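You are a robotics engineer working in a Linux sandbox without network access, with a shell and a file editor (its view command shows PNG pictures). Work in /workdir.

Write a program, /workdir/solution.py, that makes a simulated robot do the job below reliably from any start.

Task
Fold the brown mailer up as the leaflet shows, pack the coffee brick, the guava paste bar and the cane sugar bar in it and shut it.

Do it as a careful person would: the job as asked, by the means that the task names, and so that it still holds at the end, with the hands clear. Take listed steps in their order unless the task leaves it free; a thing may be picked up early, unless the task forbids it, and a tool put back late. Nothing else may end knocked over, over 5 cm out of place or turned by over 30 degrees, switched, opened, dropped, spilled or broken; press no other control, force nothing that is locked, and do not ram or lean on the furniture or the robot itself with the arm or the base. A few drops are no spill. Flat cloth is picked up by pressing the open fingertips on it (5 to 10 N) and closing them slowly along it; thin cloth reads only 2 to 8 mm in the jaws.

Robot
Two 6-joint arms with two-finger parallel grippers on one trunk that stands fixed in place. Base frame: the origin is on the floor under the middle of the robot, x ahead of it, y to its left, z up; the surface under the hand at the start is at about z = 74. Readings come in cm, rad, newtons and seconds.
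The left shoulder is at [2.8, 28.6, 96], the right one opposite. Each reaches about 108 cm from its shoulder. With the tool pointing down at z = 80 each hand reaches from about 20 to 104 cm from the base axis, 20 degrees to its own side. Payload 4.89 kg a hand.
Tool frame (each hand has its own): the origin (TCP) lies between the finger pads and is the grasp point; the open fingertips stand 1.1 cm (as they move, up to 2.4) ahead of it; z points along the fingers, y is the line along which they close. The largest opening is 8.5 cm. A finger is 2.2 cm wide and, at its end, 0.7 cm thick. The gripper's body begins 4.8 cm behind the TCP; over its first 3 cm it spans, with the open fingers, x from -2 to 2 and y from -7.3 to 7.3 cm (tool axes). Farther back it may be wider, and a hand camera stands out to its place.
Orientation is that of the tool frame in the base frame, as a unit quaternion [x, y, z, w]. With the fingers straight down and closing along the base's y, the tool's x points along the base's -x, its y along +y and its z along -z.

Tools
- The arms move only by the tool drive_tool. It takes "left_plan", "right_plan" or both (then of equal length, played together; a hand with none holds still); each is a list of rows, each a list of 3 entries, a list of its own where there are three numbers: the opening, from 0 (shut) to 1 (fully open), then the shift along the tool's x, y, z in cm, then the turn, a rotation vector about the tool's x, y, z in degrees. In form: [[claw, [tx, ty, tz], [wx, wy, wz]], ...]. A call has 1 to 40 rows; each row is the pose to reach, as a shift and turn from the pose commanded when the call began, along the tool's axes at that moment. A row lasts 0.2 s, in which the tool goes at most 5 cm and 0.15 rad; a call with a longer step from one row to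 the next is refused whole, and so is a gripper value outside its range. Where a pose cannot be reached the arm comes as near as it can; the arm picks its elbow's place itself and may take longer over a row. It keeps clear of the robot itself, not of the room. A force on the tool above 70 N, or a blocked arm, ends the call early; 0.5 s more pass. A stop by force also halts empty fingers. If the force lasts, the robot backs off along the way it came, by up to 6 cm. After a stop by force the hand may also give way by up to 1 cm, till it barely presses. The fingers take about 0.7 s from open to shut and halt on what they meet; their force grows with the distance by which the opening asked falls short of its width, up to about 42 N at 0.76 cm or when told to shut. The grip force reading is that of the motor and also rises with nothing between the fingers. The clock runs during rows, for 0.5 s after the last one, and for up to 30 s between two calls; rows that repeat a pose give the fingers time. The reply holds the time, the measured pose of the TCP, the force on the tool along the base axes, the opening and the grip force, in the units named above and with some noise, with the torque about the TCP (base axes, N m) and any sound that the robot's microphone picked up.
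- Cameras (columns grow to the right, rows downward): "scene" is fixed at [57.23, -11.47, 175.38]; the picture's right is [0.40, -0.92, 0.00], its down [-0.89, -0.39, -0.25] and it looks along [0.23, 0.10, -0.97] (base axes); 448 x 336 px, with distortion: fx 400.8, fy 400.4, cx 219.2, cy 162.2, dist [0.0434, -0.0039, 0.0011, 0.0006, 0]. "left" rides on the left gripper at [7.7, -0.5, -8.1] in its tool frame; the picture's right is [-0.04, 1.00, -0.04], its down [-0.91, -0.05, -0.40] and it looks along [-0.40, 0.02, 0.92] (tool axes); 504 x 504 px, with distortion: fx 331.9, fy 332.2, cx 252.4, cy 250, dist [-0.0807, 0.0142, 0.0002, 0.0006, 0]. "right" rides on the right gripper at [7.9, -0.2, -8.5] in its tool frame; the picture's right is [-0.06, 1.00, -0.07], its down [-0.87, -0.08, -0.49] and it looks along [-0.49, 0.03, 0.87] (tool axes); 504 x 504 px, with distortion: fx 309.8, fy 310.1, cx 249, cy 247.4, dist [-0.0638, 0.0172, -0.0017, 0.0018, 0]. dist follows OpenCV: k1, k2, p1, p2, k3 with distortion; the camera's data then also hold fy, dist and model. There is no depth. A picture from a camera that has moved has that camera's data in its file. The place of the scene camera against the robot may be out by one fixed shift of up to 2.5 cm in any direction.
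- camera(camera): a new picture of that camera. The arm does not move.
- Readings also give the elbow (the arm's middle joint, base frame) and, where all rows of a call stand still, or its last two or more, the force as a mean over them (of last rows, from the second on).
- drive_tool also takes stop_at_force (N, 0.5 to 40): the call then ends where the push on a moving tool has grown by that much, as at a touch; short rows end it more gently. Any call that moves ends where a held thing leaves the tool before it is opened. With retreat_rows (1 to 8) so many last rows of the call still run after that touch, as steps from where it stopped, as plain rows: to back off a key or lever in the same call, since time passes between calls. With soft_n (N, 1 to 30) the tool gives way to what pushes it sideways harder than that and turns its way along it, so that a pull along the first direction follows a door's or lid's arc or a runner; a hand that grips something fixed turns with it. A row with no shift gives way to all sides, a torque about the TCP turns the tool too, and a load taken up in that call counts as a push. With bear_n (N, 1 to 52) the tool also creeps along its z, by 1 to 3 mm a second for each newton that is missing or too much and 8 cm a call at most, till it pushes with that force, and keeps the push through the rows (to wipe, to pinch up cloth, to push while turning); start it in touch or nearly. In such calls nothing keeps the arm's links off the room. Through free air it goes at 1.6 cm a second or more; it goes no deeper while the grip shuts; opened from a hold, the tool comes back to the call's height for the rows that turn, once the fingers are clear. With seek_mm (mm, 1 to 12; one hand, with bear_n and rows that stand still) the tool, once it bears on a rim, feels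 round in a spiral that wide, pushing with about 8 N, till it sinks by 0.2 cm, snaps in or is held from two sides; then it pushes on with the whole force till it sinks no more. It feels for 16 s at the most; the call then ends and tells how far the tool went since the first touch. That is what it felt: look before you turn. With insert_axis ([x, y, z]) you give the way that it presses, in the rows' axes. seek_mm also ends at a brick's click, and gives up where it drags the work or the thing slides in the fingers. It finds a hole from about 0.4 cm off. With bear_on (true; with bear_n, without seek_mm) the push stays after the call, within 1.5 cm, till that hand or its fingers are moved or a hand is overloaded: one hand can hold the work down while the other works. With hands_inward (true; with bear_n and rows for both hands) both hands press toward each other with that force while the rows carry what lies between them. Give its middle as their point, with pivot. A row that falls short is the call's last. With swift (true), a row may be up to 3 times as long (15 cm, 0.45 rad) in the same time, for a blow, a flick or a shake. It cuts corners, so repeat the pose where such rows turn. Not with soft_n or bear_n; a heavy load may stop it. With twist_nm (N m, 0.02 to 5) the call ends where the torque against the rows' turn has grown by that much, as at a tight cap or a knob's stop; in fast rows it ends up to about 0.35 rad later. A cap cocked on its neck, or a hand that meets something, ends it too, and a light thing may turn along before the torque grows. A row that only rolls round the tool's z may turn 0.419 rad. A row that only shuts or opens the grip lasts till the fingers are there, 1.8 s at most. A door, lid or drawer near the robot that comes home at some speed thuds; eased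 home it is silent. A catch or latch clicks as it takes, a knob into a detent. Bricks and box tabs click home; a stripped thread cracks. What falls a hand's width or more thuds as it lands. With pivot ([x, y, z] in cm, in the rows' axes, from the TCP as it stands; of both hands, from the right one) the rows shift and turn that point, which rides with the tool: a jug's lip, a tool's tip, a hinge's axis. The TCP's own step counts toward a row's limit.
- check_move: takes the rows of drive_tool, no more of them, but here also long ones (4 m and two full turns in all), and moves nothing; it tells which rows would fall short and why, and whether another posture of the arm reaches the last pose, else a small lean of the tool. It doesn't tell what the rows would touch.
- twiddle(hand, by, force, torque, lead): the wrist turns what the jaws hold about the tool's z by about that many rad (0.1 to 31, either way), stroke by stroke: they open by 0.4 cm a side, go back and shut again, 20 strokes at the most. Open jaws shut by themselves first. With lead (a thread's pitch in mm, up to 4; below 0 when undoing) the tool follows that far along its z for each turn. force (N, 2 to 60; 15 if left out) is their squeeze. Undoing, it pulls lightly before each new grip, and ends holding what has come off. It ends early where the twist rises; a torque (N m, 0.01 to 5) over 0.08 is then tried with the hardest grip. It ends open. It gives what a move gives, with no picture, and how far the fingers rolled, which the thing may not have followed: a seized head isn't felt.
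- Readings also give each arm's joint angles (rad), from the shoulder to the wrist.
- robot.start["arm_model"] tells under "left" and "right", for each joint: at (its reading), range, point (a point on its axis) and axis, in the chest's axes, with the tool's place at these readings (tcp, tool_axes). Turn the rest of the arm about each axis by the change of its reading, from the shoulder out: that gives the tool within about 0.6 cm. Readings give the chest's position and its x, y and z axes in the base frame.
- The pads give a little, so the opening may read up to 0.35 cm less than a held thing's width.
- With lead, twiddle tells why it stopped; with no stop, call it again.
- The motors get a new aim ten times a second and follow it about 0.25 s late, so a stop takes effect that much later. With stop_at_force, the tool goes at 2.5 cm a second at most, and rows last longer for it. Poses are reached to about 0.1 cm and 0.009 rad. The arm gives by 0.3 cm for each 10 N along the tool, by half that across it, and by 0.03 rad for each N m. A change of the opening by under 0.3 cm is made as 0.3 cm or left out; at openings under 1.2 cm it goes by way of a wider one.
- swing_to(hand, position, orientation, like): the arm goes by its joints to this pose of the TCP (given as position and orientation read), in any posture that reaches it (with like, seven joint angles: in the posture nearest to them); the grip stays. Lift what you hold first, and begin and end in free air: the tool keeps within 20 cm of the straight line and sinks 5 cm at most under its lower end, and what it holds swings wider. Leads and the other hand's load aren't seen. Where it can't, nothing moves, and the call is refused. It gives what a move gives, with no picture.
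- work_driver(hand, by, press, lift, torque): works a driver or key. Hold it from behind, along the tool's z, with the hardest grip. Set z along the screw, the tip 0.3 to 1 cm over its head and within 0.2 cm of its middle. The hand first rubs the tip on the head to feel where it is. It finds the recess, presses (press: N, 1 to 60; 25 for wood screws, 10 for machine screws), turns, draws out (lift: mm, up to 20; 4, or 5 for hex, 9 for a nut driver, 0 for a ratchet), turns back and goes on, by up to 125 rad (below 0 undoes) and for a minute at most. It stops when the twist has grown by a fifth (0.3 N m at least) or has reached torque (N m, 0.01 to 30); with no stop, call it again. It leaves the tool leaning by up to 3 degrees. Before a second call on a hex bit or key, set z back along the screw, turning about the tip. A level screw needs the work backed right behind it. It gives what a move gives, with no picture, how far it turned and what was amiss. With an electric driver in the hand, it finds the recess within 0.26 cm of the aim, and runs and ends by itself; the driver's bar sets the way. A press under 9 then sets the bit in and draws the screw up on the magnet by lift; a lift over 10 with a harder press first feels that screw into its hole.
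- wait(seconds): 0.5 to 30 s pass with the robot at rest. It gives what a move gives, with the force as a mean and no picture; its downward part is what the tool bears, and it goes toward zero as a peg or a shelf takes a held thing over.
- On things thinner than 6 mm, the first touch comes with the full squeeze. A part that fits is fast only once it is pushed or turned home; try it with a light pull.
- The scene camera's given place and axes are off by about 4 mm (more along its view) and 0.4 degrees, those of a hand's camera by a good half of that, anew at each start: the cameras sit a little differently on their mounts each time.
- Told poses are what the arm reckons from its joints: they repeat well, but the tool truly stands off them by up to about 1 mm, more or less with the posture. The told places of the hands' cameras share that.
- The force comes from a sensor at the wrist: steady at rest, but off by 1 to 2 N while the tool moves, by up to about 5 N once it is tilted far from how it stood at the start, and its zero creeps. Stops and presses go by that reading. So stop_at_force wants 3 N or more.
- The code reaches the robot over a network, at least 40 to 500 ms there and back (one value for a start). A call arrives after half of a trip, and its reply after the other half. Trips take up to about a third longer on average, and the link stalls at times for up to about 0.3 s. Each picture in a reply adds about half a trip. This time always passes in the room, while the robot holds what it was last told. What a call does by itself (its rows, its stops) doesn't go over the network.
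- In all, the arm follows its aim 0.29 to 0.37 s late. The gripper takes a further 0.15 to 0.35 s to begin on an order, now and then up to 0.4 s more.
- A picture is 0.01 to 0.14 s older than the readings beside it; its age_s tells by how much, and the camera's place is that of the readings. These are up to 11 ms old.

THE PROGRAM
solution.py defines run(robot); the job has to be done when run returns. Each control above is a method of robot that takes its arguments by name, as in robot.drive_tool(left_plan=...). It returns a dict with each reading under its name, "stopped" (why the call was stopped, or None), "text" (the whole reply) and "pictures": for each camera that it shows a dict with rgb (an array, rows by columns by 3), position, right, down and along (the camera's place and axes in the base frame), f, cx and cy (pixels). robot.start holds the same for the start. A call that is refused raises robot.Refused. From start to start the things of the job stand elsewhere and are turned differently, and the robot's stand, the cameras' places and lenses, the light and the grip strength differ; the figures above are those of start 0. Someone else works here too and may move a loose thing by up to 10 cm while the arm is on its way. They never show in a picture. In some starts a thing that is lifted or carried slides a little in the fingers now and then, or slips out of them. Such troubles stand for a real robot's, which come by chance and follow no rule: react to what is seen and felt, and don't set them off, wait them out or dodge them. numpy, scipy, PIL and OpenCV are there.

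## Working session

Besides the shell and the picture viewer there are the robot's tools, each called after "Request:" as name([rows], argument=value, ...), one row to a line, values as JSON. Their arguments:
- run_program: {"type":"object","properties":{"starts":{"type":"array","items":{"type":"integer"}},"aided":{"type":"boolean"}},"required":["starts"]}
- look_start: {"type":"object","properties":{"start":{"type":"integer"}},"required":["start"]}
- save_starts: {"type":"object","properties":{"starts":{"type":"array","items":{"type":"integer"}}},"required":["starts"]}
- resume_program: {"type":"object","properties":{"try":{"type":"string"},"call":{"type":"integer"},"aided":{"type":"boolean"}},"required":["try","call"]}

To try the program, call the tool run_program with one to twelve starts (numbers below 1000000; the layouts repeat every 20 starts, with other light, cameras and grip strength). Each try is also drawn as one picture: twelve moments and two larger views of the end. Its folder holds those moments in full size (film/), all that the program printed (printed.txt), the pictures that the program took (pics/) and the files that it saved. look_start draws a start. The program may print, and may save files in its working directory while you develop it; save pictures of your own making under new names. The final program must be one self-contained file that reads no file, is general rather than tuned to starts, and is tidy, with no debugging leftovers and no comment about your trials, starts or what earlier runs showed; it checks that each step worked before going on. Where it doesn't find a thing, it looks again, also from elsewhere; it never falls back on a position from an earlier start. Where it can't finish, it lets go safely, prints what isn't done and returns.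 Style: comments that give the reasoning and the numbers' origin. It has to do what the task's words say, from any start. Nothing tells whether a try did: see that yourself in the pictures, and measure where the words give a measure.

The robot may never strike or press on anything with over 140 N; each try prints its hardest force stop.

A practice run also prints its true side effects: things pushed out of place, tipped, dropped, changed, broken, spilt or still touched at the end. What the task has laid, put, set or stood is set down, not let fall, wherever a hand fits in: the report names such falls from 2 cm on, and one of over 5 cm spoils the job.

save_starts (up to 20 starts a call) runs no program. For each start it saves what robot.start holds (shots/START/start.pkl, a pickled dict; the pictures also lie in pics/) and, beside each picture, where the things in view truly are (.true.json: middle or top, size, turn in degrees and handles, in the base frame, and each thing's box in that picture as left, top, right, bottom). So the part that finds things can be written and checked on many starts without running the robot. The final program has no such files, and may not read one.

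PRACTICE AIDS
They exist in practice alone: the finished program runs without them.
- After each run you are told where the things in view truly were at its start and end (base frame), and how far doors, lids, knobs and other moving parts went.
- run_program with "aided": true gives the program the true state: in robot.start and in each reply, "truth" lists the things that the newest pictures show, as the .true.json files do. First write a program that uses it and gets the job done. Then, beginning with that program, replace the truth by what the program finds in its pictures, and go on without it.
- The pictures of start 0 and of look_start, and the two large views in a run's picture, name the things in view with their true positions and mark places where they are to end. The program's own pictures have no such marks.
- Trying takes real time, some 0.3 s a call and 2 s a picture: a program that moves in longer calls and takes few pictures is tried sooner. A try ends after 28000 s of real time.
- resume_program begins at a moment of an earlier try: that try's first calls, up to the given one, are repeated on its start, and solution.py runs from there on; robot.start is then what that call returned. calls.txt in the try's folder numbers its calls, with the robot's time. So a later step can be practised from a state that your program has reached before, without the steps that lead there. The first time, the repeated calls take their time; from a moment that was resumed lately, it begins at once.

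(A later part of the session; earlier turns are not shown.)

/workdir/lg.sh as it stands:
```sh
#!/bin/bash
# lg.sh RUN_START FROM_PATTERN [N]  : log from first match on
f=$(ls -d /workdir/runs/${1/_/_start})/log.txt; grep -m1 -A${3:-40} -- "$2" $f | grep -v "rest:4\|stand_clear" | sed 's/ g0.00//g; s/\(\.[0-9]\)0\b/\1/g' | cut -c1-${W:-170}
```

```bash
cd /workdir && ./lg.sh 040_119 "reach_under_lid:11" 28 | grep -v "overbend\|leave_p"; ./lg.sh 040_119 "STEP.*raise_front" 22 | grep "L \|raise_front:2"; echo; ./lg.sh 040_109 "STEP.*raise_back" 75 | grep -v "overbend\|leave_\|hold_flap\|G \|grip_lid"
```

```text
  36 reach_under_lid:11 l 3.54 -11.7 2.83 F0 1 3 g0.27 M -0.0 -6.4 y-0 t0
  37 reach_under_lid:14 l 4.61 -5.28 5.33 F0 -1 2 g0.32 r 11.54 21.16 9.83 F0 -2 0 g8.53 outer-=3 top-=6 M -0.5 -0.1 y-0 t14
  38 reach_under_lid:15 r 3.52 24.24 5.83 F0 -1 0 g8.53 inner-=4
  39 reach_under_lid:16 l 3.52 -5.28 2.85 F1 -2 3 g0.32 back=5 lid=3 outer-=1 top-=1 inner-=1 M -0.0 0.1 y1 t2
  40 leave_sprung_front:2 l 15.98 -4.95 11.96 F-1 -1 0 g8.53 back=2 M -0.5 1.3 y1 t4
  41 hold_flap:3 l 17.59 0.04 3.97 F-1 -1 0 g7.64
  42 hold_flap:4 l 17.57 0.01 0.93 F-1 -1 2 g7.64
  43 hold_flap:6 l 17.53 0.14 0.36 F-6 -1 23 g8.23
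 L 46 raise_back:7 d -0.5 1.2 1.0 yaw 1.1 tilt 5 back=2
  47 raise_back:17 r 4.43 -0.27 15.54 F0 -1 1 g2.56 back=76 lid=50 tuck=-5 M -0.1 -1.8 y-6 t0 !! LEFT
  48 raise_back:17 r 5.5 -2.41 13.13 F-1 -1 2 back=78 lid=61
  49 raise_back:19 r 0.07 1.85 4.83 F1 1 12 back=65 lid=135 tuck=-14 fear-=6
  59 raise_back:21 r -0.02 1.5 4.25 F0 -2 3 front=38 back=50 tuck=-26 fear-=1 !! LEFT
  60 raise_back:21 r 22.04 1.99 14.93 F0 -1 0 wing+=-6 wing-=-6
 L 63 raise_back:25 d 0.1 -0.2 -0.2 yaw -0.7 tilt 0 front=38 wing+=-6 wing-=-6
STEP 63 raise_front t=142
  68 hold_flap:3 r 17.63 -0.05 3.99 F-1 0 0 g7.73 back=46 lid=90
 L 73 raise_front:22 d 0.0 0.0 -0.2 yaw -0.6 tilt 0 back=46
  74 raise_front:23 l -0.07 -15.03 3.56 F1 -1 1 g7.25 tuck=-23
  75 raise_front:24 l -0.07 -2.23 4.34 F1 -4 1 g7.25 front=131 M 0.1 0.4 y-1 t0
  82 raise_front:26 l -0.05 -2.51 4.48 F0 -1 0 g7.25 front=129 !! LEFT
  83 raise_front:26 l 22.08 -0.3 15.0 F-1 -2 1 front=93
 L 90 raise_front:30 d 0.1 0.3 -0.2 yaw -0.6 tilt 0 fear+=-30 fear-=-30

STEP 10 raise_back t=20
height -0.01
  14 reach_under_overhang:8 l 3.24 30.41 7.14 F0 0 -1 g8.51
  15 reach_under_overhang:9 l 3.27 27.6 0.18 F0 1 -2 g8.51 !! TOUCH
  16 reach_under_overhang:12 l 11.33 24.47 16.14 F0 1 -2 g8.51
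  21 slide_blank:3 l 18.9 -6.46 2.41 F0 0 0 r 18.98 -6.48 2.51 F1 0 0
  22 slide_blank:6 l 18.93 -6.47 0.12 F0 -1 1 !! TOUCH
  23 slide_blank:6 r 18.99 -6.49 0.19 F0 -1 1 !! TOUCH
  24 slide_blank:7 l 18.94 -1.24 0.13 F1 -1 0 r 18.99 -1.37 0.17 F0 -1 1 M -0.1 4.0 y0 t0
  25 slide_blank:8 l 18.93 -1.28 10.16 F0 0 0 r 18.96 -1.34 10.16 F1 0 0
 L 29 slide_blank:12 d -0.1 -0.2 0.0 yaw 0.3 tilt 0
  33 reach_under_overhang:8 l 3.27 30.5 7.21 F1 0 -1 g8.51
  34 reach_under_overhang:9 l 3.27 24.51 0.19 F1 0 -1 g8.51
 L 37 raise_back:7 d 0.0 0.0 0.0 yaw -0.2 tilt 0 back=0
  38 raise_back:17 l 5.5 -2.39 13.11 F1 1 0 back=119 lid=8
  39 raise_back:19 l -0.01 1.78 4.35 F1 1 3 back=131 lid=1
  48 raise_back:21 l 22.04 2.03 15.1 F1 0 -2 back=100 bear+=-44 bear-=-44
 L 51 raise_back:25 d -0.0 -0.3 0.0 yaw -1.0 tilt 0 back=100 bear+=-44 bear-=-44
STEP 51 turn_round t=133
 L 58 turn_round:7 d 0.0 0.0 0.0 yaw 0.1 tilt 0
  64 pinch_card:1 l -0.03 5.24 19.52 F1 0 0 g0.28 back=90
  65 turn_round:20 l 0.01 5.17 24.01 F1 0 -1 g0.28 back=82 M 0.1 -1.4 y0 t4
  66 turn_round:23 l -3.48 5.79 24.02 F1 0 -1 g0.28 M 0.9 1.0 y43 t4
  67 turn_round:23 l -5.07 3.26 24.05 F1 0 -1 g0.28 M 1.4 2.8 y87 t4
  68 turn_round:23 l -3.92 -1.26 24.06 F1 0 -1 g0.28 M 0.5 1.5 y130 t8
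  69 turn_round:23 l -0.71 -5.12 24.01 F1 -1 -1 g0.28 M -0.9 -0.9 y173 t11
  70 turn_round:26 l -0.65 -5.06 19.54 F1 0 0 g0.28 back=91 M 0.1 -0.2 y173 t0
 L 77 turn_round:29 d -0.1 0.2 0.0 yaw 0.1 tilt 0
STEP 77 raise_front t=185
  81 pinch_card:1 r 0.04 5.21 19.46 F0 0 0 g0.28
  82 raise_front:14 r -0.05 5.19 23.96 F0 0 0 g0.28 back=83 M -1.4 0.6 y-0 t10
  83 raise_front:15 l -0.06 -15.11 3.58 F2 0 0 g7.25
  84 raise_front:16 l -0.02 -10.27 1.25 F2 -1 -1 g7.25 back=86 tuck=-5 M -1.3 2.0 y-0 t10
  85 raise_front:17 r -0.02 5.2 19.47 F0 0 1 g0.28 back=90 tuck=-0
 L 94 raise_front:19 d -0.0 0.1 0.0 yaw 0.3 tilt 0 front=0 back=90
  95 raise_front:24 l -0.07 -2.14 4.27 F1 0 0 g7.25
```

```bash
cd /workdir && ls && wc -l src/*.py
```

```text
build.sh
ck.py
dry.py
dryall.sh
e1.py
ed.py
geo.py
last.sh
lg.sh
lib0.py
model0.py
mont.py
old
pics
runs
s1.py
s2.py
s2_038.py
shots
solution.py
src
start0
t2.py
t3.py
t4.py
tab.py
v
vis0.py
  172 src/a_model.py
  224 src/b_arms.py
  692 src/d_job.py
   96 src/z_dev.py
 1184 total
```

```bash
cd /workdir && cat src/a_model.py src/b_arms.py
```

```text
"""Fold a die-cut mailer with two arms, pack three gifts in it and shut it.

Lengths are in cm, angles in degrees, forces in N.

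The mailer's frame has its origin on the table under the middle of the base, x along
the base's long side, y toward the lid and z up. The blank is symmetric in x, so every
path is written for a hand on the +x side and mirrored for the other one.

Two traits of the card shape all the moves. A fresh crease is stiff up to about 25
degrees and soft once broken, and it then keeps only about 0.55 of the largest angle
it has seen. So a panel that is to stand square by itself is bent to some 160 degrees.
And the blank weighs next to nothing, so one hand holds it whenever the other pushes.
"""
import cv2
import numpy as np
from scipy.spatial.transform import Rotation

# ---------------------------------------------------------------------------- geometry

UP = np.array([0.0, 0.0, 1.0])


def vec(*values):
    return np.array(values, float)


def sind(angle):
    return np.sin(np.radians(angle))


def cosd(angle):
    return np.cos(np.radians(angle))


def tand(angle):
    return np.tan(np.radians(angle))


def rot(degrees):
    """Matrix of a rotation vector."""
    return cv2.Rodrigues(np.radians(np.asarray(degrees, float)))[0]


def rx(angle):
    return rot((angle, 0, 0))


def ry(angle):
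    return rot((0, angle, 0))


def rz(angle):
    return rot((0, 0, angle))


def wrap(angle, period=360):
    return (angle + period / 2) % period - period / 2


def sweep(first, last, step):
    """Evenly spaced values from first to last, at most step apart."""
    return np.linspace(first, last, int(np.ceil(abs(last - first) / step)) + 1)


# -------------------------------------------------------------------------- the mailer

# The die's measures on the flat blank, as the hand cameras show them.
CARD = 0.3          # thickness; the creases turn about the middle of it
WALL_Y = 5.15       # creases of the front and back walls
SIDE_X = 9.33       # creases of the outer side walls
FRONT_END = -11.68  # free edge of the front wall
LID_Y = 11.72       # crease between back wall and lid
TUCK_Y = 21.63      # crease between lid and tuck flap
INNER_X = 16.51     # crease between a side wall's narrow top and its inner wall
FLAP_END = 22.85    # free edge of an inner wall


def die():
    """Panels, parents first: name -> (parent, point on crease, crease axis, outline).

    Side panels end in '+' or '-'. Outlines run anticlockwise, and a positive fold
    lifts a panel toward the inside of the box.
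    """
    def whole(half):
        return half + [(-x, y) for x, y in half[::-1]]

    panels = {
        'base': (None, (0, 0), (1, 0), whole([(SIDE_X, -WALL_Y), (SIDE_X, WALL_Y)])),
        'front': ('base', (0, -WALL_Y), (-1, 0), whole([(9, FRONT_END), (9, -WALL_Y)])),
        'back': ('base', (0, WALL_Y), (1, 0), whole([(9, WALL_Y), (9, LID_Y)])),
        'lid': ('back', (0, LID_Y), (1, 0), whole([(8.22, LID_Y), (8.22, TUCK_Y)])),
        'tuck': ('lid', (0, TUCK_Y), (1, 0), whole(
            [(7.75, TUCK_Y), (7.75, 25.4), (7.5, 26.4), (6.75, 27.17), (5.7, 27.45)])),
    }
    ear = [(9, 5.45), (13.4, 5.5), (13.75, 5.9), (13.75, 9.85), (11.25, 11.25), (9, 11.45)]
    sides = {
        'outer': ('base', [(SIDE_X, -5.28), (15.84, -5.28), (15.84, 5.28), (SIDE_X, 5.28)]),
        'top': ('outer', [(15.84, -4.87), (INNER_X, -4.87), (INNER_X, 4.87), (15.84, 4.87)]),
        'inner': ('top', [(INNER_X, -4.87), (FLAP_END, -4.55), (FLAP_END, 4.55), (INNER_X, 4.87)]),
        'front ear': ('front', [(x, -y) for x, y in ear[::-1]]),
        'back ear': ('back', ear),
        'wing': ('lid', [(8.22, 11.9), (9.6, 12.2), (10.9, 12.9), (12.2, 14), (13.8, 16.1),
                         (13.8, 19), (8.22, 20.9)]),
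    }
    for sign, tag in ((1, '+'), (-1, '-')):
        for name, (parent, outline) in sides.items():
            panels[name + tag] = (parent + tag if parent in sides else parent,
                                  (sign * outline[0][0], 0), (0, -sign),
                                  [(sign * x, y) for x, y in outline][::sign])
    return panels


PANELS = die()


def frames(folds):
    """For each panel, the turn and shift that take it from flat to the given folds."""
    placed = {None: (np.eye(3), np.zeros(3))}
    for name, (parent, point, axis, _) in PANELS.items():
        turn, shift = placed[parent]
        angle = folds.get(name, 0)
        if angle:
            fold, pivot = rot(vec(*axis, 0) * angle), vec(*point, CARD / 2)
            turn, shift = turn @ fold, turn @ (pivot - fold @ pivot) + shift
        placed[name] = (turn, shift)
    return placed


def spot(folds, panel, x, y, depth=0.0):
    """Where the blank's point x, y gets to; depth counts from mid-card to the inside."""
    turn, shift = frames(folds)[panel]
    return turn @ vec(x, y, CARD / 2 + depth) + shift


class Mailer:
    """What is known of the mailer: its frame in the base frame and its folds."""

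    def __init__(self, origin, yaw, folds=()):
        self.origin = np.array(origin, float)
        self.yaw = yaw
        self.folds = dict.fromkeys(PANELS, 0.0)
        self.folds.update(folds)

    def to_base(self, points):
        return np.asarray(points) @ rz(self.yaw).T + self.origin

    def from_base(self, points):
        return (np.asarray(points) - self.origin) @ rz(self.yaw)

    def faces_robot(self):
        """True with the front wall toward the robot and the lid away from it."""
        return sind(self.yaw) < 0


# Usual length, width and thickness of the gifts; each may differ by some percent.
GIFTS = {'coffee brick': (8.2, 5.1, 2.0), 'guava paste bar': (7.2, 4.1, 1.7),
         'cane sugar bar': (6.6, 4.0, 1.7)}


class Gift:
    """A gift lying flat: the middle of its underside, the heading of its length, its size."""

    def __init__(self, name, foot, yaw, size):
        self.name, self.foot, self.yaw, self.size = name, vec(*foot), yaw, vec(*size)
        self.width = size[1]

    def outline(self):
        """The corners and the middles of the sides of its top, in the base frame."""
        ring = [(1, -1), (1, 0), (1, 1), (0, 1), (-1, 1), (-1, 0), (-1, -1), (0, -1)]
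        return np.array([(x / 2, y / 2, 1) for x, y in ring]) * self.size @ rz(self.yaw).T + self.foot


# ---------------------------------------------------------------------------- the arms

OPEN = 8.5
MOST_ROWS = 40
# Fingers down and closing along x, the hand's camera on the front side.
DOWN = np.array([[0.0, -1, 0], [-1, 0, 0], [0, 0, -1]])
# From the arm model: upper arm and forearm add up to 81.7 cm, and the elbow stays bent.
SHOULDER = {'left': vec(6, 42, 96), 'right': vec(6, -42, 96)}
LONGEST = 80.3


class Hindered(Exception):
    """A step did not do what it should; the text says what was seen or felt."""


def tool(lean=0.0, twist=0.0, pitch=0.0):
    """Orientation with the wrist leaning out to the hand's side and pitched to the front.

    A twist of 90 puts the camera on the outer side, one of -90 on the inner side.
    """
    return rx(pitch) @ ry(lean) @ rz(twist) @ DOWN


def ahead(gap):
    """How far the fingertips stand ahead of the TCP: they swing on 5.75 cm links,
    which gives the stated 1.1 cm when open and 2.4 cm when shut."""
    return np.sqrt(5.75 ** 2 - (gap / 2 - 0.55) ** 2) - 3.3


def contact(folds, panel, x, y, turn, gap=0.0, off=0.0):
    """Waypoint that sets the fingertip on the outside of a panel at the blank's x, y.

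    The shut tips are a block of 2.2 x 1.4 cm whose corners are rounded by 0.4 cm.
    """
    out = -frames(folds)[panel][0][:, 2]
    stand = off + 0.4 + 0.7 * abs(out @ turn[:, 0]) + 0.3 * abs(out @ turn[:, 1])
    return spot(folds, panel, x, y, -CARD / 2) + out * stand + 0.4 * turn[:, 2], turn, gap


def legal_steps(first, last):
    """The poses up to last, split so that no row exceeds 5 cm or 8.6 degrees."""
    shift = last[0] - first[0]
    swing = Rotation.from_matrix(first[1].T @ last[1]).as_rotvec(degrees=True)
    count = int(max(np.linalg.norm(shift) / 4.9, np.linalg.norm(swing) / 8.4)) + 1
    return [(first[0] + shift * part, first[1] @ rot(swing * part), last[2])
            for part in np.arange(1, count + 1) / count]


class Hand:
    """One hand, steered in the mailer's frame, mirrored so that its own side is +x.

    A waypoint is (middle of the fingertips, orientation, gap). Entries that are left
    out or None stay as they are.
    """

    def __init__(self, arms, name):
        self.arms, self.name, self.other = arms, name, None
        self.gap = min(self.width(), OPEN)
        self.tcp, self.axes = self.measured()
        self.leave = None   # while the hand holds the mailer: how to let go of it

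    @property
    def side(self):
        return 1 if (self.name == 'right') == self.arms.mailer.faces_robot() else -1

    def own(self, panel):
        return panel + ('+' if self.side > 0 else '-')

    def frame(self):
        return rz(self.arms.mailer.yaw) * (self.side, 1, 1)

    def measured(self):
        reading = self.arms.reading
        return (np.array(reading[self.name + '_position']),
                Rotation.from_quat(reading[self.name + '_orientation']).as_matrix())

    def width(self):
        return self.arms.reading[self.name + '_finger_gap']

    def force(self):
        return np.array(self.arms.reading[self.name + '_ft_force']) @ self.frame()

    def from_base(self, tip, axes):
        frame = self.frame()
        return (tip - self.arms.mailer.origin) @ frame, frame.T @ axes * (1, self.side, 1)

    def to_base(self, tip, turn):
        frame = self.frame()
        return self.arms.mailer.origin + frame @ tip, frame @ turn * (1, self.side, 1)

    def aim(self):
        """Commanded place of the fingertips and orientation."""
        return self.from_base(self.tcp + self.axes[:, 2] * ahead(self.gap), self.axes)

    def tip(self):
        """Measured place of the fingertips."""
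        tcp, axes = self.measured()
        return self.from_base(tcp + axes[:, 2] * ahead(self.gap), axes)[0]

    def stretch(self, tip, axes):
        """How far a base-frame pose lies beyond the arm's reach; negative within it.

        The last two axes cross 26 cm behind the tips, 13.4 cm beside the arm's plane
        and 10 cm from the end of the forearm.
        """
        wrist = tip - 26 * axes[:, 2] - SHOULDER[self.name]
        offset = np.sign(SHOULDER[self.name][1]) * np.arcsin(min(1, 13.4 / np.hypot(*wrist[:2])))
        normal = rz(np.degrees(np.arctan2(wrist[1], wrist[0]) + offset))[:, 1]
        link = np.cross(axes[:, 2], normal)
        end = wrist - 10 * link / np.linalg.norm(link)
        return np.linalg.norm(end - normal * (end @ normal)) - LONGEST

    def eased(self, tip, axes):
        """Lean the wrist toward the shoulder as far as it takes to reach the pose."""
        for _ in range(12):
            excess = self.stretch(tip, axes)
            if excess < 0.02:
                break
            axis = np.cross(axes[:, 2], tip - SHOULDER[self.name])
            axes = rot(axis / np.linalg.norm(axis) * min(2 * excess, 6)) @ axes
        return axes

    def poses(self, waypoints, speed):
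        """Cut a path into one base-frame pose for each row of 0.2 s."""
        (tip, turn), gap = self.aim(), self.gap
        poses = [(self.tcp, self.axes, gap)]
        for waypoint in waypoints:
            goal = [now if new is None else new
                    for now, new in zip((tip, turn, gap), (*waypoint, None, None, None))]
            shift = np.asarray(goal[0], float) - tip
            swing = Rotation.from_matrix(turn.T @ goal[1]).as_rotvec(degrees=True)
            count = max(1, int(np.ceil(max(np.linalg.norm(shift) / (0.2 * speed),
                                           np.linalg.norm(swing) / 7.4) - 1e-6)))
            for part in np.arange(1, count + 1) / count:
                point, axes = self.to_base(tip + shift * part, turn @ rot(swing * part))
                axes, opening = self.eased(point, axes), gap + (goal[2] - gap) * part
                poses += legal_steps(poses[-1], (point - axes[:, 2] * ahead(opening), axes, opening))
            tip, turn, gap = tip + shift, goal[1], goal[2]
        return poses[1:]

    def row(self, pose):
        tcp, axes, gap = pose
        swing = Rotation.from_matrix(self.axes.T @ axes).as_rotvec(degrees=True)
        return [float(np.clip(gap / OPEN, 0, 1)), ((tcp - self.tcp) @ self.axes).tolist(),
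                swing.tolist()]

    def distance(self, pose):
        """How far a pose is from the commanded one, two degrees counting as 1 cm."""
        _, shift, swing = self.row(pose)
        return np.linalg.norm(shift) + np.linalg.norm(swing) / 2

    def go(self, waypoints, speed=15, **options):
        return self.arms.go({self: waypoints}, speed, **options)

    def shift(self, by, speed=15, **options):
        return self.go([(self.aim()[0] + by,)], speed, **options)

    def set_gap(self, gap):
        """Open or shut with the tips in place, and give the fingers time to get there."""
        self.go([(None, None, part) for part in sweep(self.gap, gap, 1.0)[1:]] or [()], dwell=3)

    def bear(self, force, slant=0):
        """Press down from a little above, and keep pressing after the call."""
        axis = (self.frame() @ rx(-slant) @ -UP @ self.axes).tolist()
        self.go([()], dwell=6, bear_n=force, insert_axis=axis, bear_on=True)

    def lift_off(self):
        """End a press. The aim lay up to 2 cm under the card, so first the arm relaxes."""
        self.go([(self.aim()[0] + UP * rise,) for rise in (0.3, 0.7, 1.1, 1.5, 2, 2.6, 3.4)])
        self.tcp, self.axes = self.measured()


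class Arms:
    """Plays the paths of one or both hands and keeps the newest reading."""

    def __init__(self, robot, mailer):
        self.robot, self.mailer, self.reading = robot, mailer, robot.start
        self.clicks = 0
        self.left, self.right = self.hands = Hand(self, 'left'), Hand(self, 'right')
        self.left.other, self.right.other = self.right, self.left

    def wait(self, seconds):
        self.reading = self.robot.wait(seconds=seconds)

    def go(self, paths, speed=15, dwell=0, **options):
        """Move along the waypoints in paths[hand]. True if a touch ended the move."""
        plans = {hand: hand.poses(path, speed) for hand, path in paths.items()}
        count = max(map(len, plans.values())) + dwell
        for plan in plans.values():
            plan += plan[-1:] * (count - len(plan))
        done = 0
        while done < count:
            end = min(count, done + MOST_ROWS)
            rows = {hand.name + '_plan': [hand.row(pose) for pose in plan[done:end]]
                    for hand, plan in plans.items()}
            try:
                self.reading = self.robot.drive_tool(**rows, **options)
            except self.robot.Refused as refusal:
                raise Hindered(f'a move was refused ({refusal})') from None
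            stopped, text = self.reading['stopped'], self.reading['text']
            self.clicks += text.count('click')
            for hand, plan in plans.items():
                hand.tcp, hand.axes, hand.gap = plan[end - 1]
            # After a stop, a press or a row that fell short, the aim is where the hand is.
            short = 'out of reach' in text
            for hand in self.hands:
                if stopped or hand in plans and (short or 'bear_n' in options):
                    hand.tcp, hand.axes = hand.measured()
            if short:
                raise Hindered('a pose was out of reach')
            if stopped and 'left the tool' in stopped:
                # This is also reported when a push ends, so carry on from the nearest
                # row. Steps that carry something check the finger gap themselves.
                done = min(range(done, end), key=lambda row: sum(
                    hand.distance(plan[row]) for hand, plan in plans.items()))
            elif stopped:
                if 'stop_at_force' not in options or 'limit' in stopped or 'blocked' in stopped:
                    raise Hindered(stopped)
                return True
            else:
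                done = end
        return False
```

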